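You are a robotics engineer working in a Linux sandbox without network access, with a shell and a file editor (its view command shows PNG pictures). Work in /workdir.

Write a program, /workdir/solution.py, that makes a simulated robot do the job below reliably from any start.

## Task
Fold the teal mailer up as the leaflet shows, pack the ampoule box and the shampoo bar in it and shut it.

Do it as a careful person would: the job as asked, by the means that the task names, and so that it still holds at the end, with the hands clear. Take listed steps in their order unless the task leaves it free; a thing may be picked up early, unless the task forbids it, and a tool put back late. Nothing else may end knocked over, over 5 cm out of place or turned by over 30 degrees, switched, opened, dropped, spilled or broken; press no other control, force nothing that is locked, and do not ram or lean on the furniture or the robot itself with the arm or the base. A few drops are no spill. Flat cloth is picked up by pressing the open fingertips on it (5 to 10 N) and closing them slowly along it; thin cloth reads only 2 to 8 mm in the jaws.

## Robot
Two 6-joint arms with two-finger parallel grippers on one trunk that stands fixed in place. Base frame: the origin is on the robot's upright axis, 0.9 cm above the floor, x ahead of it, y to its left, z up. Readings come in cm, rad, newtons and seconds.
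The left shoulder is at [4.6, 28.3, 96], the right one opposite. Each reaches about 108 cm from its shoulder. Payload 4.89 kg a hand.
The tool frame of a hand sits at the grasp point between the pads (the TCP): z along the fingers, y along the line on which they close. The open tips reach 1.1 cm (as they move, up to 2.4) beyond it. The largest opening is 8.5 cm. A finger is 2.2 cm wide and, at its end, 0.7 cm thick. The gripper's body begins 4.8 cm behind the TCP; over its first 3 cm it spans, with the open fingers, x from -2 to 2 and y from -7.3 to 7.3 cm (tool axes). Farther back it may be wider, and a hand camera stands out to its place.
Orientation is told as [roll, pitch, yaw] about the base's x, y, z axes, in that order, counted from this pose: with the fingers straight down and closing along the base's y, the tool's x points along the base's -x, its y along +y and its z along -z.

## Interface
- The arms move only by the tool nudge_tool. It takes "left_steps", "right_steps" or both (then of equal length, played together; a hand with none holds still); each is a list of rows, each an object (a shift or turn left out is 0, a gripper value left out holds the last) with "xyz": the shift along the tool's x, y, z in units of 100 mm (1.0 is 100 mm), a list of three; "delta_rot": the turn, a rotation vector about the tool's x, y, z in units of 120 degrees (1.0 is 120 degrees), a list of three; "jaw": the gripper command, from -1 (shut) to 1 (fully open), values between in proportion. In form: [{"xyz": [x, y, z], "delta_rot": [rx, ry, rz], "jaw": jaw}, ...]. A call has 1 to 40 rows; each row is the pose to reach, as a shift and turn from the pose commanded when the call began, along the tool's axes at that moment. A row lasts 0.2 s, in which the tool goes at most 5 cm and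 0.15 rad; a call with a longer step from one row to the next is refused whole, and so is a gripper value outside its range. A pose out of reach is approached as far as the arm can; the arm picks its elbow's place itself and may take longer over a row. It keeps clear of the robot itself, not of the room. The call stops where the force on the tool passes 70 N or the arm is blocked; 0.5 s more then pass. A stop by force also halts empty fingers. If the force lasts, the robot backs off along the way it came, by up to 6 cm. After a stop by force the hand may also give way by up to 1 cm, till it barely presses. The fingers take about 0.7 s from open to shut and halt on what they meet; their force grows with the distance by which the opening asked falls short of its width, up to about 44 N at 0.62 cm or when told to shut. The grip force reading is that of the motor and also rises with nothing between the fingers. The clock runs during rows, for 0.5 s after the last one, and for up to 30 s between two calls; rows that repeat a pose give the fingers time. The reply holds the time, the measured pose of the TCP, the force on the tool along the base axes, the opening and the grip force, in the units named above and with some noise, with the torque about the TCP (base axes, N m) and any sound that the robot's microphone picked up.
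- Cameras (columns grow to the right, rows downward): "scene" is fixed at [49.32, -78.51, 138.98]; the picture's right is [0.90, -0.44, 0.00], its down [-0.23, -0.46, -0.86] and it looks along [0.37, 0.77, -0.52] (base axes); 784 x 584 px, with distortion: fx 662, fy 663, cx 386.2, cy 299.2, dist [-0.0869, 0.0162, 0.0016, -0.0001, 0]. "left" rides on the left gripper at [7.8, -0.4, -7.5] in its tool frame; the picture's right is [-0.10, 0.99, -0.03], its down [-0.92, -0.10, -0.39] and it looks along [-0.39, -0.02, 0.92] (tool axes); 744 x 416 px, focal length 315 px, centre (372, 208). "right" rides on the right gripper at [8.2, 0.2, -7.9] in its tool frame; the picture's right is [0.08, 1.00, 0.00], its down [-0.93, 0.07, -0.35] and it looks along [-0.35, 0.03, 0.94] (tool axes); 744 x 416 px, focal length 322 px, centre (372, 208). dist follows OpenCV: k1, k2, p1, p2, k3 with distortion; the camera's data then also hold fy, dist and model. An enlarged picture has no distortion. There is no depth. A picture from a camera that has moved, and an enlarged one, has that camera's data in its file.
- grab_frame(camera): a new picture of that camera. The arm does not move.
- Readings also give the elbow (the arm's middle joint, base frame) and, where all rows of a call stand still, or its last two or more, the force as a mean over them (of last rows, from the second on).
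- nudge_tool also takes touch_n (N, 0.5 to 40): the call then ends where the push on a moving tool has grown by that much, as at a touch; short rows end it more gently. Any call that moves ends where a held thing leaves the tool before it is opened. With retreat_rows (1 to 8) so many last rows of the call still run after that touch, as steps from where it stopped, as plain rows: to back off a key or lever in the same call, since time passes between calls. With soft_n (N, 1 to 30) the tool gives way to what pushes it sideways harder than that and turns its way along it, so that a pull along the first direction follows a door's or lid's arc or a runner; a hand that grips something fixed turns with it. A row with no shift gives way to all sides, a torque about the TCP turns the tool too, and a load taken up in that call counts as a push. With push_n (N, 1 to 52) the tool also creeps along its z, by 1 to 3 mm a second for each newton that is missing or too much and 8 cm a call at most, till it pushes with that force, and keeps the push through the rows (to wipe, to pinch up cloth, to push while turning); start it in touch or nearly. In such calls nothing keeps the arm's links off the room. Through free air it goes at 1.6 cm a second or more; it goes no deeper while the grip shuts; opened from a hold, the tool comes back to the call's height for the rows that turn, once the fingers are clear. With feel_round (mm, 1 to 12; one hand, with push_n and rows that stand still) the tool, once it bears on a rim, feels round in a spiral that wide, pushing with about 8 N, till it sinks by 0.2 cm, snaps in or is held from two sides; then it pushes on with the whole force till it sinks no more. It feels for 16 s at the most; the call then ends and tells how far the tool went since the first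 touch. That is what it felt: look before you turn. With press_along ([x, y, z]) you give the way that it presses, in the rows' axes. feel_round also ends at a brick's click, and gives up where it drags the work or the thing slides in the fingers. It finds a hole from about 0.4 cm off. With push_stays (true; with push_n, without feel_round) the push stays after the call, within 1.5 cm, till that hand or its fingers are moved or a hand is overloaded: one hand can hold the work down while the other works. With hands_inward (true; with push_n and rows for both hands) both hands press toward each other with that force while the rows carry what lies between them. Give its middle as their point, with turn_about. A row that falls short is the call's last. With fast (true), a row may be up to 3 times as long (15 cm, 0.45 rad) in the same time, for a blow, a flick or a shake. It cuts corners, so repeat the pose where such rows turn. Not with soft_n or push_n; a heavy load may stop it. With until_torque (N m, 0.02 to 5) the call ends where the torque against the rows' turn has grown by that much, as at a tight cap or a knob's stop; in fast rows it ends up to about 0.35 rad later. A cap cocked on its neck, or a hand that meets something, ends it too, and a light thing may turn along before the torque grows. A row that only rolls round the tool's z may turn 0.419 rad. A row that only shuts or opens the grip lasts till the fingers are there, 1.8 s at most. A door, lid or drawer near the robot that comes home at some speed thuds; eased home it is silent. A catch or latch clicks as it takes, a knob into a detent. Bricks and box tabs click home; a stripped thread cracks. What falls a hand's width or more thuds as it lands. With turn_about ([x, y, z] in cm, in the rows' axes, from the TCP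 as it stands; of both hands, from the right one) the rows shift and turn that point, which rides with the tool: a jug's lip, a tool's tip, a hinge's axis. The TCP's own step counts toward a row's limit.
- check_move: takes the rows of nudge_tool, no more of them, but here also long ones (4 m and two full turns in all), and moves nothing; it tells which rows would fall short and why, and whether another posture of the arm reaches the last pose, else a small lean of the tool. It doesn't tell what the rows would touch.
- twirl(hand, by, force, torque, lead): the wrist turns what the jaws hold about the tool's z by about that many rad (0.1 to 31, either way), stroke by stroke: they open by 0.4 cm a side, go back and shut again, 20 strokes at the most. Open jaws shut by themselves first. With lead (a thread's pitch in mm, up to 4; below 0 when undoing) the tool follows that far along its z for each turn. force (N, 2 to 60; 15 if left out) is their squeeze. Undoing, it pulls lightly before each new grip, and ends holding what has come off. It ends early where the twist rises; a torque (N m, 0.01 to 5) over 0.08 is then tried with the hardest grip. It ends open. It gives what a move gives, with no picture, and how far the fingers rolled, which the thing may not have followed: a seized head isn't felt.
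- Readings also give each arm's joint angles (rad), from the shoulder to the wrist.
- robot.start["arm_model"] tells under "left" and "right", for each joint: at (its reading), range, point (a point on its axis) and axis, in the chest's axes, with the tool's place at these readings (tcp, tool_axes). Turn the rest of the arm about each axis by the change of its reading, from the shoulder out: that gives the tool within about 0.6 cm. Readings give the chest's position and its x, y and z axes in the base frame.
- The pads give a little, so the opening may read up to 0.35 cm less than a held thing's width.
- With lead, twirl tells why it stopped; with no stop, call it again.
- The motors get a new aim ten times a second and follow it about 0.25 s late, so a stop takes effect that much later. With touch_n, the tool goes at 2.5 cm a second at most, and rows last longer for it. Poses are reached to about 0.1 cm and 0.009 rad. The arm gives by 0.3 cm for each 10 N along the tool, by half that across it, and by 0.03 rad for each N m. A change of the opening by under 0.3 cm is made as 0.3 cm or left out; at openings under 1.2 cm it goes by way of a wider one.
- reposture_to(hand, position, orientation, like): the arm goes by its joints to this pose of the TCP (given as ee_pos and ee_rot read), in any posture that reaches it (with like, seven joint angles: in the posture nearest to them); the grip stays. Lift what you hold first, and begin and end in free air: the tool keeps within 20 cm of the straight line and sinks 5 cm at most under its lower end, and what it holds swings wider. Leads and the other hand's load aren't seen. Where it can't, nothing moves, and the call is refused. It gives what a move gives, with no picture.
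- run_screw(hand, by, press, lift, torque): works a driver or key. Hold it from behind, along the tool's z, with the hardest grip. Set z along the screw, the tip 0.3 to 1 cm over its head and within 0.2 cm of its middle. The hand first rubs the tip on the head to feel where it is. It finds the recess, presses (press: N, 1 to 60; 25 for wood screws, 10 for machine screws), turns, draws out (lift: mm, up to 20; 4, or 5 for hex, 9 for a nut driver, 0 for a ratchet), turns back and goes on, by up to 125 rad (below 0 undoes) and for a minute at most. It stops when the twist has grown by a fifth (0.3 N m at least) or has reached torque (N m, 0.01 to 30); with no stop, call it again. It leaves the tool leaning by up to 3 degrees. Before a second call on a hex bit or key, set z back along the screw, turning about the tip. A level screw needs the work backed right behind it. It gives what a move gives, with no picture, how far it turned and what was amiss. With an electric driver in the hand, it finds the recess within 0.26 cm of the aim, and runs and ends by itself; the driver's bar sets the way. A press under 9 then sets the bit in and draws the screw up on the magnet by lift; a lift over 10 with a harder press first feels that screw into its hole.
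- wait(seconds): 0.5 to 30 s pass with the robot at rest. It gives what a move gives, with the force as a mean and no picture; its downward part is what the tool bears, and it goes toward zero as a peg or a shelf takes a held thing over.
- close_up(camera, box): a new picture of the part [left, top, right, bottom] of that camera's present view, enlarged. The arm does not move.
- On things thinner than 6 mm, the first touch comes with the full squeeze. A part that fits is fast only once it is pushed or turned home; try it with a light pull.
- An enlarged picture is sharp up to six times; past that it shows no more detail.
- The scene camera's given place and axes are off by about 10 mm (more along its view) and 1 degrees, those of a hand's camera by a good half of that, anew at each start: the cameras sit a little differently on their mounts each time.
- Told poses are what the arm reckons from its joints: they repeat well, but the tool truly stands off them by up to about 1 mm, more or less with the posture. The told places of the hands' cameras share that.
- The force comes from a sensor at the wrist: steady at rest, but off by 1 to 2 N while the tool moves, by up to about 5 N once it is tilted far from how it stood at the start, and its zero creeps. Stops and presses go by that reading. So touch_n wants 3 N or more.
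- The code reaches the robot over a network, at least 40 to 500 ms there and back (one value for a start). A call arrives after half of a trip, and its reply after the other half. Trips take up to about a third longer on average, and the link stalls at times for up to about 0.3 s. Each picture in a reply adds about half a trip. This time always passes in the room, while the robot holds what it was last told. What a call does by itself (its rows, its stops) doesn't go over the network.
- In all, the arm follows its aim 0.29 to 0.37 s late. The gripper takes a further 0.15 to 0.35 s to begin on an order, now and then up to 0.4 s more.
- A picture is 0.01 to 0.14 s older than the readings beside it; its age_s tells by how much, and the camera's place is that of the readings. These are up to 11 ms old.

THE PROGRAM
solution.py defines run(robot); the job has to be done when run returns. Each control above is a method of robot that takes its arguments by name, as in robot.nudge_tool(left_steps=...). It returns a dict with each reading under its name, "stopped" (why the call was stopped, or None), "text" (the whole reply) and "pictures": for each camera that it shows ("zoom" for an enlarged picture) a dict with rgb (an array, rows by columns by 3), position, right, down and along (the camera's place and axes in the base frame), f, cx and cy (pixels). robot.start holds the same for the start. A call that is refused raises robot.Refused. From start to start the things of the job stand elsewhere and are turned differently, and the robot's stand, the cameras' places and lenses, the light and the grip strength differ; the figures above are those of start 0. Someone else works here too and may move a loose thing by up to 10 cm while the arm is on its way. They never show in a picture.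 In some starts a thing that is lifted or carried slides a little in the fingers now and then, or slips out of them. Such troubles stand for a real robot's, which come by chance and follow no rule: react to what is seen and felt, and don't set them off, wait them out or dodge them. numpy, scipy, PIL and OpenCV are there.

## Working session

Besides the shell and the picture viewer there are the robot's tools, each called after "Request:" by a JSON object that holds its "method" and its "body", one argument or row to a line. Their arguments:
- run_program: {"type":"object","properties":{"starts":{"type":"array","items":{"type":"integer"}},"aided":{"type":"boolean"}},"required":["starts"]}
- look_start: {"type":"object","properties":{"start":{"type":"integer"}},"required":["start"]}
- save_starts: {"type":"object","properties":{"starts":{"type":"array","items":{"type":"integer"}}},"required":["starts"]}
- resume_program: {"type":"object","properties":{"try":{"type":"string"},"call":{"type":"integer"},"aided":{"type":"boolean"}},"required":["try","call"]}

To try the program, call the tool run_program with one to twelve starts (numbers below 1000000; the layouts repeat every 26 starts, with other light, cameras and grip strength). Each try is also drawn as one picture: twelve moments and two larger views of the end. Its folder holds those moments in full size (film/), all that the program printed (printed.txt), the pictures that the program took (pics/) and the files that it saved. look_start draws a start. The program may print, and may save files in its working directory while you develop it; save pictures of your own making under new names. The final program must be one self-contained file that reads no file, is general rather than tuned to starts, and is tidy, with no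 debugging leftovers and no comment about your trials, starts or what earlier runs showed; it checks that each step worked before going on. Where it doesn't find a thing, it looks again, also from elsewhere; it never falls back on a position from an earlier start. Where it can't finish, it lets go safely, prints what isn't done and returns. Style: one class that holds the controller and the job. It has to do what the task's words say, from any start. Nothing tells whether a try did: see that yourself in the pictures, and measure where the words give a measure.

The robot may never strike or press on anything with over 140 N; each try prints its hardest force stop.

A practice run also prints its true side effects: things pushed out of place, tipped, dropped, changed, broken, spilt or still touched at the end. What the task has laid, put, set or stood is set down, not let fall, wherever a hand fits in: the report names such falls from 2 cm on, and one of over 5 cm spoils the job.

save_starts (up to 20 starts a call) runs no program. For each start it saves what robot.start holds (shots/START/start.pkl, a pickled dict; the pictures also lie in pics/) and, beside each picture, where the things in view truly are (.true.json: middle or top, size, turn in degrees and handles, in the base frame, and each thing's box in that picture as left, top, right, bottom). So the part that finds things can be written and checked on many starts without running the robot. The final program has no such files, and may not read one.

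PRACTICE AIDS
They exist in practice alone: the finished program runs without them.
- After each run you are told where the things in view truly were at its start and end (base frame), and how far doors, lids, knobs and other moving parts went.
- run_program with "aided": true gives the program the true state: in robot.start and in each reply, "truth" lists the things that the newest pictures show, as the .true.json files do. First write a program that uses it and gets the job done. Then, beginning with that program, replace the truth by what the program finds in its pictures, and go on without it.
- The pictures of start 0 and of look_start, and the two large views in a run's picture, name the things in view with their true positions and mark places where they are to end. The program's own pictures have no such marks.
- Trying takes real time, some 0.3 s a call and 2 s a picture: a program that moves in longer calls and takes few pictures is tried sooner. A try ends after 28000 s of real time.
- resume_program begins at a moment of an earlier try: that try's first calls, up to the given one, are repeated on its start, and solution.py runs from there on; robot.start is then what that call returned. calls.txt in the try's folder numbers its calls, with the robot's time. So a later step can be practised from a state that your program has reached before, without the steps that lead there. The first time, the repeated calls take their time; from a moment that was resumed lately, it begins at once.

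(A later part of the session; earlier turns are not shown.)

```bash
cd /workdir && cat src/c_motion.py src/dev.py x1.py
```

```text
class MailerJob:
    """The controller of both arms and the steps of the job."""

    def __init__(self, robot):
        self.robot = robot
        self.troubles = RuntimeError, robot.Refused
        self.reading = robot.start
        chest = np.array(robot.start["chest position"])
        self.chain = {s: arm_chain(robot.start["arm_model"][HAND[s]], chest) for s in HAND}
        self.aim = {s: self.tool(s) for s in HAND}
        self.rig = {s: np.linalg.inv(self.aim[s]) @ told_frame(robot.start["pictures"][HAND[s]]) for s in HAND}
        self.mount = {camera: np.eye(4) for camera in CAMERAS}
        self.wood = {camera: np.float32([-0.05, -0.2]) for camera in CAMERAS}
        self.size = np.array([19.0, 11.0, 7.0])
        self.panels = blank_panels(*self.size)
        self.bench = None
        self.base = None
        self.folds = {}
        self.locked = {}
        self.clicks = 0
        self.clutter = np.zeros((0, 3))
        self.pressing = None
        self.load = None
        self.packed = {}

    # ------------------------------------------------------------ readings

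    def read(self, side, name):
        return np.array(self.reading[f"{HAND[side]}_{name}"], float)

    def tool(self, side):
        axes = Rotation.from_euler("xyz", self.read(side, "ee_rot")).as_matrix() @ FINGERS_DOWN
        return pose(self.read(side, "ee_pos"), axes)

    def joints(self, side):
        return np.delete(self.read(side, "joint angles"), 2)

    def opening(self, side):
        return float(np.clip(self.read(side, "opening"), 0, FULL_OPENING))

    def homeward(self, side, point):
        """The level way from a point to an arm's shoulder."""
        return unit((self.chain[side]["point"][0] - point) * (1, 1, 0))

    def span(self, side, point):
        return np.linalg.norm((self.chain[side]["point"][0] - point)[:2])

    def reaches(self, side, poses, spare=0.0):
        """Whether an arm can take all these poses, with some reach to spare."""
        return all(arm_inverse(self.chain[side], pose(-more * self.homeward(side, t[:3, 3])) @ t) is not None
                   for t in poses for more in {spare, 0.0})

    # ------------------------------------------------------------ motion

    def follow(self, side, poses, step=3.0, swing=8.0, opening=None, rest=0, **options):
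        """Move through the poses in rows of at most `step` cm and `swing` degrees.

        Returns False where the move was stopped on the way.
        """
        path = [self.aim[side]]
        for goal in poses:
            last = path[-1]
            angle = np.degrees(np.linalg.norm(rotvec(last[:3, :3].T @ goal[:3, :3])))
            count = int(np.ceil(max(distance(goal, last) / step, angle / swing, 1e-6)))
            path += [blend(last, goal, (i + 1) / count) for i in range(count)]
        path = path[1:] + [path[-1]] * rest
        self.pressing = None if self.pressing == side else self.pressing
        for first in range(0, len(path), 40):
            part = path[first:first + 40]
            jaw = {} if opening is None else {"jaw": float(np.clip(2 * opening / FULL_OPENING - 1, -1, 1))}
            rows = [{"xyz": (shift[:3, 3] / 10).tolist(), "delta_rot": (np.degrees(rotvec(shift[:3, :3])) / 120).tolist(), **jaw}
                    for shift in np.linalg.inv(self.aim[side]) @ np.array(part)]
            self.reading = self.robot.nudge_tool(**{HAND[side] + "_steps": rows}, **options)
            self.clicks += len(re.findall(r"heard:.*click", self.reading["text"]))
            stopped = self.reading["stopped"]
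            exact = not (stopped or "push_n" in options or "out of reach" in self.reading["text"])
            self.aim[side] = part[-1] if exact else self.tool(side)
            if stopped and "left the tool" in stopped and not self.load:
                row = re.search(r"row (\d+)", stopped)
                done = first + (int(row.group(1)) if row else len(part)) - 1
                return self.follow(side, path[done:], step, swing, opening, **options)
            if stopped:
                return False
        return True

    def move(self, side, *poses, **options):
        if not self.follow(side, poses, **options) or distance(self.aim[side], poses[-1]) > 1:
            raise RuntimeError(f"the {HAND[side]} hand was stopped on its way")

    def work(self, side, *poses, **options):
        """Move through poses that are given in the mailer's frame."""
        self.move(side, *self.base @ np.array(poses), **options)

    def shifted(self, side, shift):
        """A hand's pose, shifted along the mailer's axes."""
        return pose(self.base[:3, :3] @ shift) @ self.aim[side]

    def touch(self, side, shift, force=3.5):
        """Feel along the mailer's axes, and tell whether something was met."""
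        return not self.follow(side, [self.shifted(side, shift)], step=0.07, touch_n=force)

    def press(self, side, force, seconds, **options):
        """Push straight down on what the hand touches."""
        self.follow(side, [], rest=5 * seconds, push_n=force, press_along=(-self.aim[side][2, :3]).tolist(), **options)

    def grip(self, side, opening):
        self.follow(side, [], opening=opening, rest=1)
        return self.opening(side)

    def wait(self, seconds):
        self.reading = self.robot.wait(seconds=seconds)

    # ------------------------------------------------------------ ways through free air

    def obstacles(self, side):
        """Points on all that this hand has to keep clear of."""
        other = hand_points(self.aim[-side], self.opening(-side))
        return np.vstack([other, apply(self.base, self.card_points()), self.clutter])

    def clearance(self, tool, opening, points):
        near = points[np.linalg.norm(points - apply(tool, -12 * Z), axis=1) < 25]
        depth, _, height = hand_points(np.linalg.inv(self.bench) @ tool, opening).T
        gaps = [np.maximum(height, -depth), hand_gap(tool, opening, near)]
        if self.load:
            place = tool @ self.load.place
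            depth, _, height = apply(np.linalg.inv(self.bench), np.vstack(block_faces(place, self.load.size))).T
            gaps += [height, depth.mean(), block_gap(place, self.load.size, near)]
        return np.hstack(gaps).min(initial=9.0)

    def swing_path(self, side, start, goal):
        """Poses on a straight line, turning the way that the joints' ranges allow."""
        chain = self.chain[side]
        first, last = arm_inverse(chain, start), arm_inverse(chain, goal)
        if first is None or last is None:
            return None
        count = int(max(np.abs(last - first).max() / 0.2, distance(goal, start) / 3)) + 2
        path = [pose(blend(start, goal, share)[:3, 3], arm_forward(chain, first + share * (last - first))[0][:3, :3])
                for share in np.linspace(0, 1, count)[1:-1]]
        return path + [goal] if self.reaches(side, path) else None

    def ways_out(self, side, end, opening, points):
        """Free poses that a straight move links with this one, each with the room left on that move."""
        own = self.clearance(end, opening, points)
        ways = [(end, 0.0)]
        back, aside = self.base[:3, 0], side * self.base[:3, 1]
        for way in map(unit, (Z, -end[:3, 2], aside + 0.3 * Z, Z - 0.2 * back, Z - back)):
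            spare = 0.0
            for length in np.r_[1:12, 12:29:2]:
                place = pose(length * way) @ end
                if not self.reaches(side, [place]):
                    break
                room = self.clearance(place, opening, points)
                if room < min(own - 0.12, -0.12) and length > 1:
                    break
                spare = min(spare, room - min(own - 0.3 + 0.05 * length, ROOM))
                if length % 6 == 4 and room > min(own, ROOM):
                    ways.append((place, spare))
        return own, ways

    def travel(self, side, goal, opening=None):
        """Go through free air by the shortest way that keeps clear of things."""
        start, points = self.tool(side), self.obstacles(side)
        before = self.opening(side)
        after = before if opening is None else opening
        (room_first, firsts), (room_last, lasts) = (self.ways_out(side, start, before, points),
                                                    self.ways_out(side, goal, after, points))
        routes = sorted(itertools.product(firsts, lasts),
                        key=lambda route: path_length([start, route[0][0], route[1][0], goal]))
        best, best_spare = None, -np.inf
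        for (first, spare_first), (last, spare_last) in routes:
            spare = min(spare_first, spare_last, -ROOM * (first is start and self.pressing == side))
            path = self.swing_path(side, first, last) if spare > best_spare else None
            for tool in path or []:
                wanted = min(ROOM, room_first - 0.3 + 0.3 * path_length([start, tool]),
                             room_last - 0.3 + 0.3 * path_length([tool, goal]))
                room = self.clearance(tool, after, points)
                spare = min(spare, room - wanted + 3 * min(room - min(room_first, room_last, 0), 0))
                if spare <= best_spare:
                    break
            if path and spare > best_spare:
                best, best_spare = (first, path), spare
            if best_spare >= 0:
                break
        if best is None or best_spare < -ROOM:
            raise RuntimeError(f"the {HAND[side]} hand has no free way to {np.round(goal[:3, 3])}")
        self.note("travel %.1f %.0f" % (best_spare, path_length([start, best[0], *best[1], goal]))) if best_spare < 0 else 0
        self.aim[side] = start
        if best[0] is not start:
            self.move(side, best[0], step=np.clip(2 * room_first, 1.5, 4.0))
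        pause = [best[0]] * (5 if abs(after - before) > 1 else 0)
        ending = [blend(best[1][-1], goal, share) for share in sweep(0, 1, np.clip(2 * room_last, 1.2, 4.0) / (distance(best[1][-1], goal) + 0.01))]
        self.move(side, *pause, *best[1], *ending[1:], step=4.5 if best_spare > -0.5 else 2.0, swing=8.4, opening=opening)

    def approach(self, side, goal, opening=None):
        """Go to a pose in the mailer's frame, and follow the mailer if it has been moved meanwhile."""
        for _ in range(3):
            self.travel(side, self.base @ goal, opening)
            self.look(side)
            if distance(self.aim[side], self.base @ goal) < 0.8:
                return
        raise RuntimeError("the mailer doesn't stay where it was seen")

    def step_back(self, side):
        """Take a hand to its own side of the mailer, from where its camera overlooks it."""
        length, _, height = self.size
        for toward in (side * Y, unit(side * Y - X)):
            goal = self.base @ pose((length / 2 + 14) * toward + (-3, 0, height + 10), leaning(toward, 22))
            if self.reaches(side, [goal]):
                break
        if distance(self.aim[side], goal) > 3:
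            self.travel(side, goal)

    # ------------------------------------------------------------ the mailer's state

    def panel(self, name, folds=None):
        """Where a panel is in the mailer's frame, or where it would be with these folds."""
        return panel_poses(self.panels, np.eye(4), {**self.folds, **(folds or {})})[name]

    def card_points(self):
        poses = panel_poses(self.panels, np.eye(4), self.folds)
        return np.vstack([apply(poses[name], panel_points(outline, 0.9)) for name, (*_, outline) in self.panels.items()])

    def depth(self, points):
        """How far behind the bench's front edge the points lie."""
        return (points - self.bench[:3, 3]) @ self.bench[:3, 0]

# ======================= development harness
import sys, pickle, time, base64, copy, traceback
_log=open('log.txt','w'); _looks=open('looks.pkl','wb')
def log(*a): print(*a,file=_log,flush=True)
NAMES={'front wall':'front','back wall':'back','lid':'lid','tuck flap':'flap'}
for _s,_n in HAND.items():
    for _a,_b in (('front ear','front ear'),('back ear','back ear'),('outer wall','outer'),('wall top','top'),('inner wall','inner'),('lid wing','wing')):
        NAMES[f'{_n} {_a}']=(_b,_s)
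def short(k): return k if isinstance(k,str) else ('L' if k[1]>0 else 'R')+''.join(w[0] for w in k[0].split())
STAGES='survey handle front back lbe lfe rbe ears sqf square rside lside lwing wings flap ampoule shampoo shut'.split()
class Spy:
    def __init__(s,r):
        s.r=r; s.Refused=r.Refused; s.start=dict(r.start); s.T={}; s.fresh=[]; s.up(r.start)
    def up(s,r):
        if 'truth' in r:
            s.fresh=[t['name'].replace('teal mailer ','') for t in r['truth']]
            for n,t in zip(s.fresh,r['truth']): s.T[n]=t
    def __getattr__(s,name):
        def f(**kw):
            r=getattr(s.r,name)(**kw); s.up(r)
            if name in('grab_frame','close_up'):
                c=kw['camera']; j=s.job
                pickle.dump(dict(camera=c,zoom=name=='close_up',picture={k:v for k,v in r['pictures']['zoom' if name=='close_up' else c].items() if k!='rgb'},reading={k:v for k,v in j.reading.items() if k not in('pictures','text','truth','arm_model')},
                                 T={n:s.T[n] for n in s.fresh},state=j.state()),_looks); _looks.flush(); j.npic+=1
            if name in('nudge_tool','reposture_to','wait'):
                extra=[l[:150] for l in r['text'].split('\n') if not l.startswith(('time','stops so far','left_','right_','chest','left joints','right joints')) and 'changed by as much' not in l and ('left the tool' not in l or s.job.load)]
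                if extra: log('  NOTE',r['time'],extra)
            return r
        return f
class Dev(MailerJob):
    def __init__(s,robot,state=None):
        spy=Spy(robot); spy.job=s
        st=pickle.loads(base64.b64decode(state)) if state else {}
        if st:
            spy.T={**st.pop('_T'),**spy.T}; s.robot=spy; s.reading=spy.start; s.__dict__.update({'locked':{},'clicks':0,'load':None,'packed':{},**st}); s.panels=blank_panels(*s.size)
            if 'stage' in st and 'done' not in st: s.done=STAGES.index(s.stage)+1
            if 'locked' not in st:
                for d in HAND:
                    if s.folds.get(('outer',d),0)>80: s.locked.update({(n,d):90 for n in ("outer", "top", "inner", "front ear", "back ear")},front=88.5,back=88.5)
                s.folds.update(s.locked)
        else: super().__init__(spy); s.scam={k:v for k,v in robot.start['pictures']['scene'].items() if k!='rgb'}
        s.npic=0; s.shown={}; s.troubles=RuntimeError,robot.Refused
    def state(s): return {k:v for k,v in s.__dict__.items() if k not in('robot','reading','panels','matches','views','troubles','until') and not callable(v)}
    def mark(s,name):
        if ' ' in name:
            s.done=getattr(s,'done',0)+1; name=STAGES[s.done-1]; s.note('== '+name)
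            if name=='survey' and s.robot.T: log(s.size.round(2),s.robot.T['teal mailer']['size'])
        s.reading=s.robot.wait(seconds=.5)
        pickle.dump({**s.state(),'_T':s.robot.T},open(f'mark_{name}.pkl','wb')); log('MARK',name,s.reading['time'])
    def shot(s,size=42,at=None):
        cam=s.scam; P=s.base[:3,3]+[0,0,6] if at is None else at
        d=P-cam['position']; z=d@cam['along']; u=cam['cx']+cam['f']*(d@cam['right'])/z; v=cam['cy']+cam['f']*(d@cam['down'])/z; k=cam['f']*size/z/2
        u=np.clip(u,k,784-k); v=np.clip(v,.75*k,584-.75*k)
        s.robot.close_up(camera='scene',box=[int(max(0,u-k)),int(max(0,v-.75*k)),int(min(784,u+k)),int(min(584,v+.75*k))])
    def note(s,tag,pic=0,block=None):
        if block:
            tag+=f" sh{block.share:.2f} {block.size.round(2)}"
            t=s.robot.T.get('ampoule box' if block.size[0]>9.7 else 'shampoo bar')
            if t: tag+=f" {'' if t['name'] in s.robot.fresh else '~'}true{t['size']} off{apply(np.linalg.inv(block.place),t['centre']).round(2)} yaw{(np.degrees(np.arctan2(block.place[1,0],block.place[0,0]))-t['yaw']+90)%180-90:.1f} tilt{t['tilt']}({np.degrees(np.arccos(min(1,block.place[2,2]))):.0f}) inbox{apply(np.linalg.inv(s.base),t['centre']).round(1)}"
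        if 'TROUBLE' in tag: e=sys.exc_info()[1]; tag+=f': {e} '+'<'.join(f.name for f in traceback.extract_tb(e.__traceback__)[:0:-1])
        if s.base is None: return log(tag)
        if pic: s.shot()
        T=s.robot.T; r=s.reading; txt=f"{r['time']:.0f} #{s.npic} {tag} "+' '.join(f"{h[0].upper()}{np.round(r[h+'_force']).astype(int).tolist()}o{r[h+'_opening']:.1f}".replace(' ','') for h in('left','right') if np.linalg.norm(r[h+'_force'])>3.5)
        if 'teal mailer' in T:
            m=T['teal mailer']; e=-apply(np.linalg.inv(s.base),m['centre']); h=(np.degrees(np.arctan2(s.base[1,0],s.base[0,0]))-m['yaw']-90+180)%360-180
            txt+=f" |{'' if 'teal mailer' in s.robot.fresh else '~'} e({e[0]:.2f},{e[1]:.2f},{e[2]:.2f},{h:.1f})"+(f" tilt{m['tilt']}" if m['tilt'] else '')
            for n,k in NAMES.items():
                if n in s.robot.fresh:
                    v=(T[n]['now'],s.folds.get(k,0)); o=s.shown.get(n,(0,0))
                    if max(abs(v[0]-o[0]),abs(v[1]-o[1]))>1.4: txt+=f" {short(k)}={v[0]:.0f}"+(f"({v[1]:.0f})" if abs(v[1]-o[1])>.01 else ''); s.shown[n]=v
        log(txt)
    def steps(s): return super().steps()[getattr(s,'done',0):getattr(s,'until',99)]
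def run(robot): main(Dev(robot,STATE))
def main(j): j.do_job()
```

```bash
cd /workdir && cat src/d_sight.py; cat lk.py
```

```text
    # ------------------------------------------------------------ looking

    def view(self, camera, picture=None):
        """A camera's picture with its corrected place and with what the arms hide in it."""
        picture = picture or self.robot.grab_frame(camera=camera)["pictures"][camera]
        told = told_frame(picture)
        view = SimpleNamespace(camera=camera, told=told, frame=told @ self.mount[camera], lens=picture.get("dist"),
                               focal=np.array([picture["f"], picture.get("fy", picture["f"])]),
                               centre=np.array([picture["cx"], picture["cy"]]) - 0.5, wood=self.wood[camera],
                               rgb=cv2.GaussianBlur(np.float32(picture["rgb"]), (3, 3), 0.6))
        view.hidden = np.zeros(view.rgb.shape[:2], np.float32)
        for side in HAND:
            self.hide_arm(view, side)
        view.tint = tint_of(cv2.blur(view.rgb, (3, 3))) - view.wood
        view.votes = np.float32(np.clip(10 * teal(view.tint), -1, 1) * (1 - view.hidden))[::2, ::2].copy()
        return view

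    def hide_arm(self, view, side):
        eye, along, tool = view.frame[:3, 3], view.frame[:3, 2], self.tool(side)
        own = view.camera == HAND[side]
        for part in hand_parts(self.opening(side))[:14 if own else None]:
            points = apply(tool, part)
            points = points[(points - eye) @ along > 1]
            if len(points):
                paint(view.hidden, project(view, points), 8 if own else 4)
        for point in [] if own else arm_spine(self.chain[side], self.joints(side)):
            depth = (point - eye) @ along
            if depth > 8:
                rim = point + 7 * np.c_[cosd(np.arange(0, 360, 30)), sind(np.arange(0, 360, 30))] @ tool_axes(point - eye, X).T[:2]
                paint(view.hidden, project(view, rim))

    def outlines(self, base, folds=None):
        poses = panel_poses(self.panels, base, {**self.folds, **(folds or {})})
        return [apply(poses[name], outline) for name, (*_, outline) in self.panels.items()]

    def cover(self, views, base, folds=None):
        return overlap(views, self.outlines(base, folds))

    def refine(self, views, folds=None, level=0.001, size=None, cameras=(), reaches=(2, 1.2, 0.6, 0.3, 0.3)):
        """Fit the mailer to the edges in the views, and tell what share of its edges is where it should be:
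        of all of them, and of those of the panel that fits worst.

        Its place is always fitted; `folds`, `level` and `size` tell how far those may be off, and
        the mounts of the `cameras` are corrected along with it.
        """
        folds = folds or {}
        base, lengths, angles, mount = self.base, self.size, dict(self.folds), dict(self.mount)
        spread = np.r_[3, 3, level, 15, list(folds.values()), [size] * 3 * bool(size), [0.7] * 6 * len(cameras)]
        counts, values, matches = rim_counts(self.panels), 0 * spread, []
        rims = functools.lru_cache(lambda lengths: rim_samples(blank_panels(*lengths), counts))

        def adopt(values):
            place, bends, growth, mounts = np.split(values, np.cumsum([4, len(folds), 3 * bool(size)]))
            self.base = base @ level_pose(*place)
            self.folds.update({name: angles.get(name, 0) + bend for name, bend in zip(folds, bends)})
            if size:
                self.size = lengths + growth
                self.panels = blank_panels(*self.size)
            self.mount.update({name: mount[name] @ small_pose(row) for name, row in zip(cameras, mounts.reshape(-1, 6))})
            for view in views:
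                view.frame = view.told @ self.mount[view.camera]
            return panel_poses(self.panels, self.base, self.folds)

        def misses(values):
            poses = adopt(values)
            numbers, flat = rims(tuple(self.size))[:2]
            return np.concatenate([edge_misses(m, placed(poses, numbers[m.index], flat[m.index] + m.faces)) for m in matches])

        for reach in reaches:
            poses = adopt(values)
            matches = [m for view in views if (m := match_card(view, self.panels, poses, rims(tuple(self.size)), reach))]
            if not matches:
                return 0.0, 0.0
            values, doubt = settle(misses, values, spread, reach / 2.5)
        self.doubt = dict(zip(["x", "y", "z", "heading", *folds], doubt))
        self.matches = matches
        numbers = np.concatenate([rims(tuple(self.size))[0][m.index] for m in matches])
        met = np.bincount(numbers, np.abs(misses(values)) < 0.18, len(self.panels))
        expected = sum(np.bincount(m.expected, minlength=len(self.panels)) for m in matches)
        return met.sum() / max(expected.sum(), 80), ((met + 8) / (expected + 8)).min()

    def search(self, views, bent):
        """Match the mailer's outline with the teal in the views, by its place and its folds, the `bent` ones above all."""
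        def state(values):
            folds = dict(zip(self.folds, values[3:] + list(self.folds.values())))
            return self.base @ level_pose(*values[:2], 0, values[2]), {**folds, **self.locked}

        def score(values):
            return self.cover(views, *state(values)) - abs(values[2]) - 0.15 * np.abs(values[3:]).sum()

        unbent = np.zeros(len(self.folds))
        places = [climb(lambda place: score(np.r_[place, unbent]), (x, y, 0), (3, 3, 12))
                  for x, y in ((0, 0), (7, 0), (-7, 0), (0, 7), (0, -7))]
        place, _ = max(places, key=lambda pair: pair[1])
        undone = np.array([-bent.get(name, 0.0) for name in self.folds])
        start = max((np.r_[shift, share * undone] for shift in (0 * place, place) for share in (0, -0.5, 0.5, 1)), key=score)
        self.base, self.folds = state(climb(score, start, np.r_[1, 1, 4, unbent + 40], 4)[0])

    def look(self, side, bent=None):
        """Measure the mailer's place and folds; `bent` holds a guess for each crease that was just worked.

        If the cameras can't make it out, this hand looks from elsewhere.
        """
        bent = bent or {}
        base, folds = self.base, {**self.folds, **bent}
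        for around in (None, 0, 60 * side):
            if around is not None:
                self.aim_camera(side, apply(base, 4 * Z), 38, around)
            views, fits = [self.view(camera) for camera in CAMERAS], []
            for doubt in (3, 10):
                self.base, self.folds = base, dict(folds)
                if fits:
                    self.search(views, bent)
                share, worst = self.refine(views, {name: 25 if name in bent else doubt for name in folds if name not in self.locked})
                left_over = max(stray(view, self.outlines(self.base)) for view in views)
                self.note("look %.2f %.2f %.2f" % (share - left_over, worst, left_over))
                if share > 0.7 and worst > 0.45 and left_over < 0.04 and not bent:
                    return views
                fits.append((share - left_over - 0.03 * len(fits), self.base, self.folds))
            share, self.base, self.folds = max(fits, key=lambda fit: fit[0])
            if share > 0.5:
                return views
            self.base, self.folds = base, dict(folds)
        raise RuntimeError("the mailer can't be made out")

    def find_blank(self, views):
        """Search the views for the flat blank, knowing nothing of its place."""
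        def cover(place):
            return self.cover(views, level_pose(*place))

        spots = [on_level(view, 2 * pixel, level) for view in views for pixel in blobs(view.votes > 0, 2)
                 for level in range(55, 96, 8)]
        found = [climb(cover, max((np.r_[spot - 6 * turn(Z, heading) @ X, heading] for spot in spots), key=cover), (4, 4, 2, 10), 4)
                 for heading in range(0, 360, 20) if spots]
        size, mount = self.size, self.mount
        for place, _ in sorted(found, key=lambda pair: -pair[1])[:4]:
            self.base, self.mount = level_pose(*place), dict(mount)
            if self.refine(views, level=3, size=1, cameras=CAMERAS, reaches=(3, 2, 1.2, 0.6, 0.3))[0] > 0.65:
                return True
            self.base, self.size, self.panels, self.mount = None, size, blank_panels(*size), mount
        return False

    def under_blank(self, points):
        return first_face(self.panels, panel_poses(self.panels, self.base, {}), apply(self.base, 900 * Z), points) >= 0

    def learn_wood(self, views):
        """Take each camera's colour cast from the bench around the flat blank."""
        _, flat, _, outward = rim_samples(self.panels, rim_counts(self.panels))
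        around = apply(self.base, (flat + 1.5 * outward)[flat[:, 0] > 0])
        around = around[~self.under_blank(around)]
        for camera in CAMERAS:
            tints = [sample(view.tint, pixels)[sample(view.votes, pixels / 2) == -1] + view.wood
                     for view in views if view.camera == camera for pixels in [project(view, around)]]
            if sum(map(len, tints)) > 40:
                self.wood[camera] = np.median(np.vstack(tints), axis=0)
        for view in views:
            view.tint, view.wood = view.tint + view.wood - self.wood[view.camera], self.wood[view.camera]

    def map_bench(self, views):
        """Find the bench's front edge, and how high things may stand wherever no view shows bare wood."""
        grid = np.mgrid[-40:45, -75:50]
        cells = np.c_[grid.reshape(2, -1).T, np.zeros(grid[0].size)] + apply(self.base, -CARD / 2 * Z)
        beside = ~self.under_blank(cells)
        woods = [bare_wood(view) for view in views]

        def count(images, points):
            return sum(sample(image, project(view, points)) for view, image in zip(views, images))

        seen = count([1 - view.hidden for view in views], cells)
        self.bench = dividing_line(cells[beside], ((count(woods, cells) - 0.6 * seen) / np.maximum(seen, 2))[beside])
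        for (view, wood), (*_, outline) in itertools.product(zip(views, woods), self.panels.values()):
            corners = ahead_of(view, apply(self.base, outline))
            if len(corners):
                paint(wood, project(view, corners), 5)
        taken = beside & (self.depth(cells) > 2) & (seen > 0.5) & (count(woods, cells) < 0.51 * seen)
        solid = np.cumprod([taken] + [count(woods, cells + height * Z) < 0.5 for height in range(1, 25)], axis=0)
        self.clutter = hull_points(np.uint8(solid.sum(axis=0)).reshape(grid.shape[1:])) + cells[0]

    def aim_camera(self, side, target, range_, around=0):
        """Aim a hand's camera at a point, from the arm's side turned by `around`."""
        homeward = self.homeward(side, target)
        for lean in range(0, 60, 10):
            axes = tool_axes(-cosd(lean) * Z - sind(lean) * homeward, turn(Z, around) @ homeward)
            goal = pose(target - axes @ apply(self.rig[side], (0, -0.15 * range_, range_)), axes)
            if self.reaches(side, [goal], 2) and self.clearance(goal, FULL_OPENING, self.obstacles(side)) > ROOM:
                return self.travel(side, goal, opening=FULL_OPENING)

    def view_from(self, side, target, range_, around=0):
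        self.aim_camera(side, target, range_, around)
        return self.view(HAND[side])

    def park(self, side):
        """Take a hand well to its own side of the mailer."""
        goal = pose((50, side * max(side * self.base[1, 3] + 40, 25), self.base[2, 3] + 24), FINGERS_DOWN)
        if distance(self.aim[side], goal) > 3:
            self.travel(side, goal)

    def assume_level(self):
        """Until the bench is mapped, take it to reach everywhere at the blank's height."""
        self.bench = pose((self.base[2, 3] - CARD / 2) * Z)

    def feel_level(self):
        """Touch the flat blank to learn the height of the bench."""
        above = tip_pose(apply(self.base, (0, 3, 1.2)), FINGERS_DOWN)
        self.travel(LEFT, pose(3 * Z) @ above, opening=0.0)
        self.move(LEFT, above, step=1.0)
        if not self.touch(LEFT, -3 * Z):
            raise RuntimeError("the blank wasn't felt where it was seen")
        self.base[2, 3] = self.aim[LEFT][2, 3] - TIP + TOUCH_OVERRUN - CARD / 2
        self.move(LEFT, self.shifted(LEFT, 8 * Z))

    def survey(self, attempt):
        """Find and measure the blank, calibrate the cameras on it and map the bench."""
        self.mount = {camera: np.eye(4) for camera in CAMERAS}
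        for side in (RIGHT, LEFT) if attempt else ():
            self.move(side, pose((60, side * (20 + 12 * attempt), 115), leaning(-X, 5 * attempt)), opening=FULL_OPENING)
        if not self.find_blank([self.view(camera) for camera in CAMERAS]):
            return False
        self.assume_level()
        middle = apply(self.base, 4 * X)
        self.park(RIGHT)
        views = [self.view_from(LEFT, middle, *place) for place in ((36, -75), (42, 0), (28, 75))]
        if self.refine(views, level=2, size=0.5, cameras=["left"])[0] < 0.65:
            return False
        self.assume_level()
        self.feel_level()
        views.append(self.view("left"))
        self.park(LEFT)
        views.append(self.view("scene"))
        views += [self.view_from(RIGHT, middle, *place) for place in ((36, 75), (42, 0), (28, -75))]
        share, _ = self.refine(views, size=0.5, cameras=CAMERAS, reaches=(3, 2, 1.2, 0.6, 0.3, 0.2))
        self.note("calibrated %.2f" % share)
        views += [self.view_from(RIGHT, middle - 36 * Y, 36, 0), self.view("scene")]
        self.learn_wood(views)
        self.map_bench(views)
        return share > 0.65
"""python3 lk.py dir time : draw the look at about that time with the state that followed"""
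from offl import *
import sys
j,L=replay(sys.argv[1]); t=float(sys.argv[2])
i=min(range(len(L)-2),key=lambda i:abs(L[i]['reading']['time']-t)+99*(L[i]['camera']!='scene' or L[i].get('zoom',0)))
setstate(j,L[i]['state']); views=[asview(j,l) for l in L[i:i+3]]
if len(sys.argv)>3: exec(sys.argv[3])
else:
    if i+3<len(L): setstate(j,L[i+3]['state'])
    print(j.refine(views,reaches=(.3,)))
print(L[i]['reading']['time'],{k:round(v) for k,v in j.folds.items() if k not in j.locked})
ims=[]
for v in views:
    im=(255*(v.rgb/255)**.7).astype(np.uint8); im[v.hidden>0,0]=110; im=cv2.resize(im[...,::-1],None,fx=3,fy=3)
    po=panel_poses(j.panels,j.base,j.folds); P=[]
    for n,p in j.panels.items():
        q=ahead_of(v,apply(po[n],p[3]))
        if len(q): P.append(project(v,q)*3+1); cv2.polylines(im,[np.int32(P[-1]*16)],True,(0,255,255),1,cv2.LINE_AA,4)
    for m in getattr(j,'matches',[]):
        if m.view is v:
            for p in m.pixels: cv2.circle(im,tuple(np.int32((p*3+1)*16)),40,(0,0,255),-1,cv2.LINE_AA,4)
    P=np.vstack(P).clip(0,im.shape[1::-1]); c=(P.min(0)+P.max(0))/2; r=int(max(100,np.ptp(P,axis=0).max()*1.15))
    ims.append(cv2.resize(cv2.getRectSubPix(im,(r,r),tuple(c)),(480,480),interpolation=cv2.INTER_AREA))
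cv2.imwrite('view/m.png',np.hstack(ims))
```

```bash
cd /workdir && cat src/e_walls.py
```

```text
    # ------------------------------------------------------------ holding and moving the mailer

    def bears(self, side):
        return self.pressing == side and self.read(side, "force")[2] > 15

    def bear_on(self, side, goal, opening):
        """Press a hand's finger tips down on the mailer and leave them there."""
        if self.bears(side) and distance(self.tool(side), self.base @ goal) < 1.5:
            return
        self.step_back(-side)
        self.approach(side, pose(2 * Z) @ goal, opening)
        self.work(side, pose(0.3 * Z) @ goal, step=0.6)
        self.press(side, 35, 2, push_stays=True)
        self.pressing = side
        self.look(-side)
        if not self.bears(side) or distance(self.tool(side), self.base @ goal) > 1.5:
            raise RuntimeError(f"the {HAND[side]} hand doesn't hold the mailer down")

    def pinch(self, side, before, hold, opening):
        """Take a panel between the fingers."""
        self.approach(side, before, opening)
        self.work(side, before, hold, step=1.5)
        if not 0.1 < self.grip(side, 0.0) < 0.7:
            raise RuntimeError("the card isn't between the fingers")

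    def lies_flat(self):
        return max(self.folds.get(HANDLE, 0), self.folds.get("front", 0)) < 40

    def handles(self):
        """The grips from above by which the mailer can be slid; a flat blank can only be pressed on."""
        length, width, height = self.size
        if self.lies_flat():
            return [(side, holding_pose(width / 2 - 2, 0, self.homeward(side, self.base[:3, 3]) @ self.base[:3, :3], 20, 7.0))
                    for side in HAND]
        if self.folds.get("front", 0) > 60:
            return [(side, self.panel("front") @ tip_pose(np.array([3.4 - width / 2 - height, 3.0 * side, 0]), tool_axes(X, side * Y)))
                    for side in HAND]
        tip = np.array([width / 2 + 3.0, length / 2 + 1.6, 0])
        return [(LEFT, self.panel(HANDLE) @ tip_pose(tip, tool_axes(0.35 * X - Y, -X)))]

    def arrange(self, needs, inside=(), outside=(), margin=lambda card: np.inf):
        """Slide the mailer, if need be, to the nearest free place that suits the next step; False if there is none.

        There each hand reaches the poses that it `needs`; the points `inside` lie on the bench
        and those `outside` beyond its edge, and the card's points leave some `margin`.
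        """
        card, clutter = self.card_points()[::2], cKDTree(self.clutter)
        inside, outside = np.vstack([(-4, 0, 0), (0, 5, 0), (0, -5, 0), *inside]), np.reshape(outside, (-1, 3))
        hands = np.vstack([hand_points(t, 4.0)[::5] for poses in needs.values() for t in poses])

        def free(base, points, room):
            return np.isinf(clutter.query(apply(base, points), distance_upper_bound=room)[0]).all()

        def suits(base, spare):
            return ((self.depth(apply(base, inside)) > spare / 2).all() and (self.depth(apply(base, outside)) < -spare / 2).all()
                    and all(self.reaches(side, base @ np.array(poses), 1 + spare) for side, poses in needs.items())
                    and free(base, card, 1 + spare) and free(base, hands, 1 + spare)
                    and margin(apply(base, card)) > spare)

        if suits(self.base, 0.0):
            return True
        room = min(1.5, clutter.query(apply(self.base, card))[0].min() - 0.3)
        shifts = np.mgrid[-22:16, -40:40:2, -70:71:5].reshape(3, -1).T
        shifts = shifts[shifts[:, 2] == 0] if self.lies_flat() else shifts
        effort = np.linalg.norm(shifts * (1, 1, 0.3), axis=1)
        for number in np.argsort(np.r_[effort, effort + 8]):
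            (x, y, angle), spare = shifts[number % len(shifts)], 4.0 if number < len(shifts) else 1.5
            goal = pose(self.bench[:3, :3] @ (x, y, 0)) @ self.base @ level_pose(0, 0, 0, angle)
            if suits(goal, spare):
                way = np.array([blend(self.base, goal, share) for share in np.linspace(0, 1, 9)])
                for side, hold in self.handles():
                    if self.reaches(side, [*way @ hold, *way @ backed(hold, 7)]) and all(free(base, card, room) for base in way):
                        self.note("carry %d %d %d" % (x, y, angle))
                        self.step_back(-side)
                        (self.drag if self.lies_flat() else self.carry)(side, hold, goal)
                        self.step_back(side)
                        self.look(side)
                        return True
        return False

    def drag(self, side, hold, goal):
        self.approach(side, pose(2 * Z) @ hold, 7.0)
        self.work(side, pose(0.1 * Z) @ hold, step=0.6)
        self.press(side, 6, 1)
        self.follow(side, [pose((goal - self.base)[:3, 3]) @ self.aim[side]], step=0.8, push_n=6, press_along=(-hold[2, :3]).tolist())
        self.base = goal
        self.work(side, pose(7 * Z) @ hold)

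    def carry(self, side, hold, goal):
        self.pinch(side, backed(hold, 7), hold, 3.0)
        start, self.base = self.base, goal
        if side * (goal - start)[1, 3] < 0:
            self.step_back(-side)
        self.move(side, *[pose(0.1 * Z) @ blend(start, goal, share) @ hold for share in np.linspace(0, 1, 9)], goal @ hold,
                  step=1.5, swing=5)
        self.grip(side, 3.0)
        self.work(side, backed(hold, 7))

    def prepare(self, side, poses, hold, opening, inside=(), outside=()):
        """Put the mailer where this hand can take the poses, and hold it down with the other one."""
        tips = [apply(hold, (0, way * (opening / 2 + 1), TIP)) - 1.5 * side * Y for way in (-1, 1)]
        if not self.arrange({side: poses, -side: [hold, pose(6 * Z) @ hold]}, [*tips, *inside], outside):
            raise RuntimeError(NO_PLACE)
        self.bear_on(-side, hold, opening)

    def strip_hold(self, side):
        """The pose and the opening for holding the mailer by a flat side strip."""
        length, _, height = self.size
        return holding_pose(0, side * (length / 2 + height - 1.2), side * Y, 35, 6.5), 6.5

    def bottom_hold(self, side):
        return holding_pose(-0.4, side * (self.size[0] / 2 - 3.9), side * Y, 8, 0.0), 0.0

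    def rim_hold(self, side, overhang=0.3):
        """The pose and the opening for holding the mailer by a side wall's rim, with the tips so far over its inner face."""
        length, _, height = self.size
        axes = leaning(side * Y, 22)
        return tip_pose((-1.7, side * (length / 2 + 0.1), height + 0.1) + (0.1 - overhang) * axes[:, 0], axes, 4.0), 4.0

    # ------------------------------------------------------------ lifting flat panels

    def edge_pose(self, name, edge):
        """The shut finger tips on the bench, a little outside an edge of the flat card."""
        outward = self.panels[name][2]
        return tip_pose(edge + outward * (PAD_HALF_WIDTH + 0.8) - CARD / 2 * Z, leaning(outward, 0))

    def lift_edge(self, side, name, edge, radius, force, angle):
        """Press the fingers' flank against a flat panel's edge and lift it by friction."""
        outward, beside = self.panels[name][2], self.edge_pose(name, edge)
        self.travel(side, self.base @ pose(2 * Z) @ beside, opening=0.0)
        self.work(side, pose(0.4 * Z) @ beside, step=0.8)
        self.touch(side, -0.7 * Z)
        self.move(side, self.shifted(side, 0.06 * Z))
        if not self.touch(side, -1.8 * outward):
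            raise RuntimeError("the card's edge wasn't felt")
        self.note("edge %s" % ((np.linalg.inv(self.base) @ self.aim[side] - beside)[:3, 3] + 0.8 * outward).round(2))
        self.move(side, self.shifted(side, -outward * force / 40), step=0.3)
        self.follow(side, [], rest=4, push_n=force, press_along=[-1, 0, 0])
        arc = [self.shifted(side, radius * (sind(a) * Z + (cosd(a) - 1) * outward)) for a in sweep(0, angle, 3)]
        self.follow(side, arc, push_n=force, press_along=[-1, 0, 0])
        self.note("lifted")

    def flank_pose(self, name, edge, folds, overlap, lean, floor=0.05):
        """The shut fingers' flank under the edge of a panel that stands at these folds."""
        way, place = self.panels[name][2], self.panel(name, folds)
        rim, normal = apply(place, edge - CARD / 2 * Z), place[:3, 2]
        for lean in sweep(lean, 0, 2):
            axes = leaning(way, lean)
            corner = rim + overlap * (axes[:, 2] if axes[:, 2] @ normal < 0 else -place[:3, :3] @ way)
            if corner[2] - 2 * PAD_HALF_WIDTH * sind(lean) > floor:
                break
        return tip_pose(corner + axes[:, 0] * PAD_HALF_WIDTH, axes)

    def push_through(self, side, entry, path, seconds, back):
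        """Push along a path, stay at its end while the crease gives, and return over the last `back` poses."""
        self.travel(side, self.base @ entry[0], opening=0.0)
        self.work(side, *entry, *path, step=1.5)
        self.wait(seconds)
        self.note("pushed")
        self.work(side, *path[:-back - 1:-1], step=2.5)

    # ------------------------------------------------------------ the front and back walls

    def raise_handle(self, attempt):
        """Bend up the left back ear, as a handle for the flat blank and for the back wall."""
        length, width, _ = self.size
        edge = np.array([width / 2 + 2.4, length / 2 - 0.28 + 0.45 * width, 0])
        homeward = self.homeward(RIGHT, self.base[:3, 3]) @ self.base[:3, :3]
        holds = [holding_pose(x, 3 - length / 2, homeward, lean, 6.0) for x, lean in ((1.5, 25), (0, 35), (-2, 43))]
        needs = {LEFT: [self.edge_pose(HANDLE, edge + 3 * Y)], RIGHT: holds[-1:]}
        if not all(self.reaches(side, self.base @ np.array(poses), 0.5) for side, poses in needs.items()) and not self.arrange(needs):
            raise RuntimeError(NO_PLACE)
        self.bear_on(RIGHT, next((hold for hold in holds if self.reaches(RIGHT, [self.base @ hold], 2)), holds[-1]), 6.0)
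        if self.folds.get(HANDLE, 0) < 12:
            self.lift_edge(LEFT, HANDLE, edge, 0.45 * width, 12 + 3 * attempt, 55)
            self.move(LEFT, self.shifted(LEFT, 3.5 * Y + 2 * Z))
            self.look(LEFT, {HANDLE: 25})
        if self.folds[HANDLE] > 12:
            path = [self.flank_pose(HANDLE, edge, {HANDLE: fold}, np.interp(fold, (12, 40), (0.6, 1.2)), np.interp(fold, (60, 130), (30, 10)))
                    for fold in sweep(self.folds[HANDLE] - 2, 118 + 8 * attempt, 6)]
            if not self.reaches(LEFT, [self.base @ path[0]], 4):
                path = [t @ turn_about(TIP * Z, X, -20) for t in path]
            self.push_through(LEFT, [pose(2 * Y + 3 * Z) @ path[0], pose(1.5 * Y) @ path[0]], path, 1.5, 12)
            self.move(LEFT, self.shifted(LEFT, 3 * Y + 2 * Z))
            self.step_back(LEFT)
            self.look(LEFT, {HANDLE: 62})
        return self.folds[HANDLE] > 45

    def raise_front(self, attempt):
        """Let the front wall overhang the bench, and push it up from below and far over."""
        length, width, height = self.size
        edge, start = np.array([-width / 2 - height, 2.2 - length / 2, 0]), self.folds.get("front", 0)
        path = [self.flank_pose("front", edge, {"front": fold}, 1.2, np.interp(fold, (30, 130), (40, 10)), -np.inf)
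                for fold in sweep(start - 3, 149 + 3 * attempt, 6)]
        self.prepare(LEFT, path[::5], holding_pose(width / 2 - 1.4, 1.6 - length / 2, -Y, 38, 0.0), 0.0,
                     outside=[edge + 1.5 * X + y * Y for y in (-1, 1) if start < 30])
        self.push_through(LEFT, [pose(3 * Z - 3 * X) @ path[0], pose(-2 * X) @ path[0]], path, 8, 13)
        self.step_back(LEFT)
        self.step_back(RIGHT)
        self.look(LEFT, {"front": 86, ("front ear", LEFT): -8, ("front ear", RIGHT): -8})
        return 78 < self.folds["front"] < 100

    def raise_back(self, attempt):
        """Take the handle with a slanting grip that keeps clear of the lid's wing, and turn the back wall far over."""
        length, width, height = self.size
        if self.folds.get("back", 0) < 25 and self.folds[HANDLE] < 40 and not self.raise_handle(attempt):
            return False
        start, ear, end = self.folds.get("back", 0), self.folds[HANDLE], 148 + 3 * attempt
        hold = tip_pose(np.array([width / 2 + 2.3, length / 2 - 0.33 + min(height - 5.1, 0.45 * width - 2.9), 0]), tool_axes(-X - Y, Y - X))

        def steered(*angles):
            return [self.panel(HANDLE, {"back": fold, HANDLE: np.interp(fold, (30, 90, 130, 152), (ear, 0, 0, -21))}) @ hold
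                    for fold in sweep(*angles, 5)]

        before, release = self.panel(HANDLE) @ pose(5.5 * Y) @ hold, backed(steered(87, 87)[0], 8)
        if not self.arrange({LEFT: [before, *steered(start, end)[::3], release]}, inside=[(-width / 2, 3, 0)]):
            raise RuntimeError(NO_PLACE)
        self.step_back(RIGHT)
        self.pinch(LEFT, before, self.panel(HANDLE) @ hold, 2.0)
        self.work(LEFT, *steered(start, end))
        self.wait(8)
        self.note("over")
        self.work(LEFT, *steered(end, 87))
        self.folds.update({"back": 84, HANDLE: 0, ("back ear", RIGHT): 0, "lid": 0, "flap": 0})
        self.grip(LEFT, 4.0)
        self.work(LEFT, release)
        self.step_back(LEFT)
        self.look(LEFT, {"back": 84, HANDLE: 0, ("back ear", RIGHT): 0})
        return 70 < self.folds["back"] < 100

    # ------------------------------------------------------------ the ears

    def ear_push_pose(self, wall, side, fold, gap=0.0):
        length, width, _ = self.size
        end = -1 if wall == "front" else 1
        run, normal = np.array([-end * sind(fold), side * cosd(fold), 0]), np.array([end * cosd(fold), side * sind(fold), 0])
        if wall == "front":
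            lever, axes = 0.45 * width - 1.7, tool_axes(-Z - 0.55 * side * Y - 0.12 * normal, -X)
        else:
            lever, axes = 0.45 * width - 1.2, leaning(normal if fold > 90 else side * Y, np.interp(fold, (90, 155), (40, 20)))
        point = (end * width / 2, side * (length / 2 - 0.33), 1.3) + lever * run
        return pushing_pose(point + normal * (CARD / 2 + gap), normal, axes)

    def turn_ear(self, wall, side, attempt):
        """Push an ear almost flat against its wall, so that it springs back to a right angle."""
        ear = wall + " ear", side
        first = self.ear_push_pose(wall, side, self.folds[ear], 1.2)
        path = [self.ear_push_pose(wall, side, fold) for fold in sweep(self.folds[ear], 162 + 3 * attempt, 8)]
        entry = [pose(8 * Z + 5 * side * Y) @ first, pose(2 * side * Y) @ first, first]
        self.prepare(side, entry + path[::-4], *self.strip_hold(-side))
        self.push_through(side, entry, path, 5, 10)
        self.move(side, self.shifted(side, 4 * side * Y), self.shifted(side, 8 * side * Y + 6 * Z))
        self.look(side, {ear: 90, wall: self.folds[wall]})
        return self.folds[ear] > 78

    def square_wall(self, wall, side, attempt):
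        """Push a wall that leans outward a little past upright."""
        length, width, height = self.size
        if self.folds[wall] > 85:
            return True
        if wall == "front":
            name, spot, axes = wall, (2.2 - width / 2 - height, side * (length / 2 - 1.6)), tool_axes(0.45 * X - 0.84 * side * Y - Z, -X)
        else:
            name, spot, axes = ("wing", side), (1.1 * width + height, side * (length / 2 + height - 3.6)), leaning(side * Y, 55)
        places = [self.panel(name, {wall: fold}) for fold in sweep(self.folds[wall] - 13, 95 + 2 * attempt, 5)]
        path = [pushing_pose(apply(place, (*spot, -CARD / 2)), -place[:3, 2], axes) for place in places]
        beside = pose(6 * side * Y + 2 * Z) @ path[0]
        self.prepare(side, [beside, path[0], path[-1]], *self.strip_hold(-side))
        self.push_through(side, [beside], path, 3, len(path))
        self.work(side, beside)
        self.look(side, {wall: 85})
        return self.folds[wall] > 82 - 2 * attempt
```

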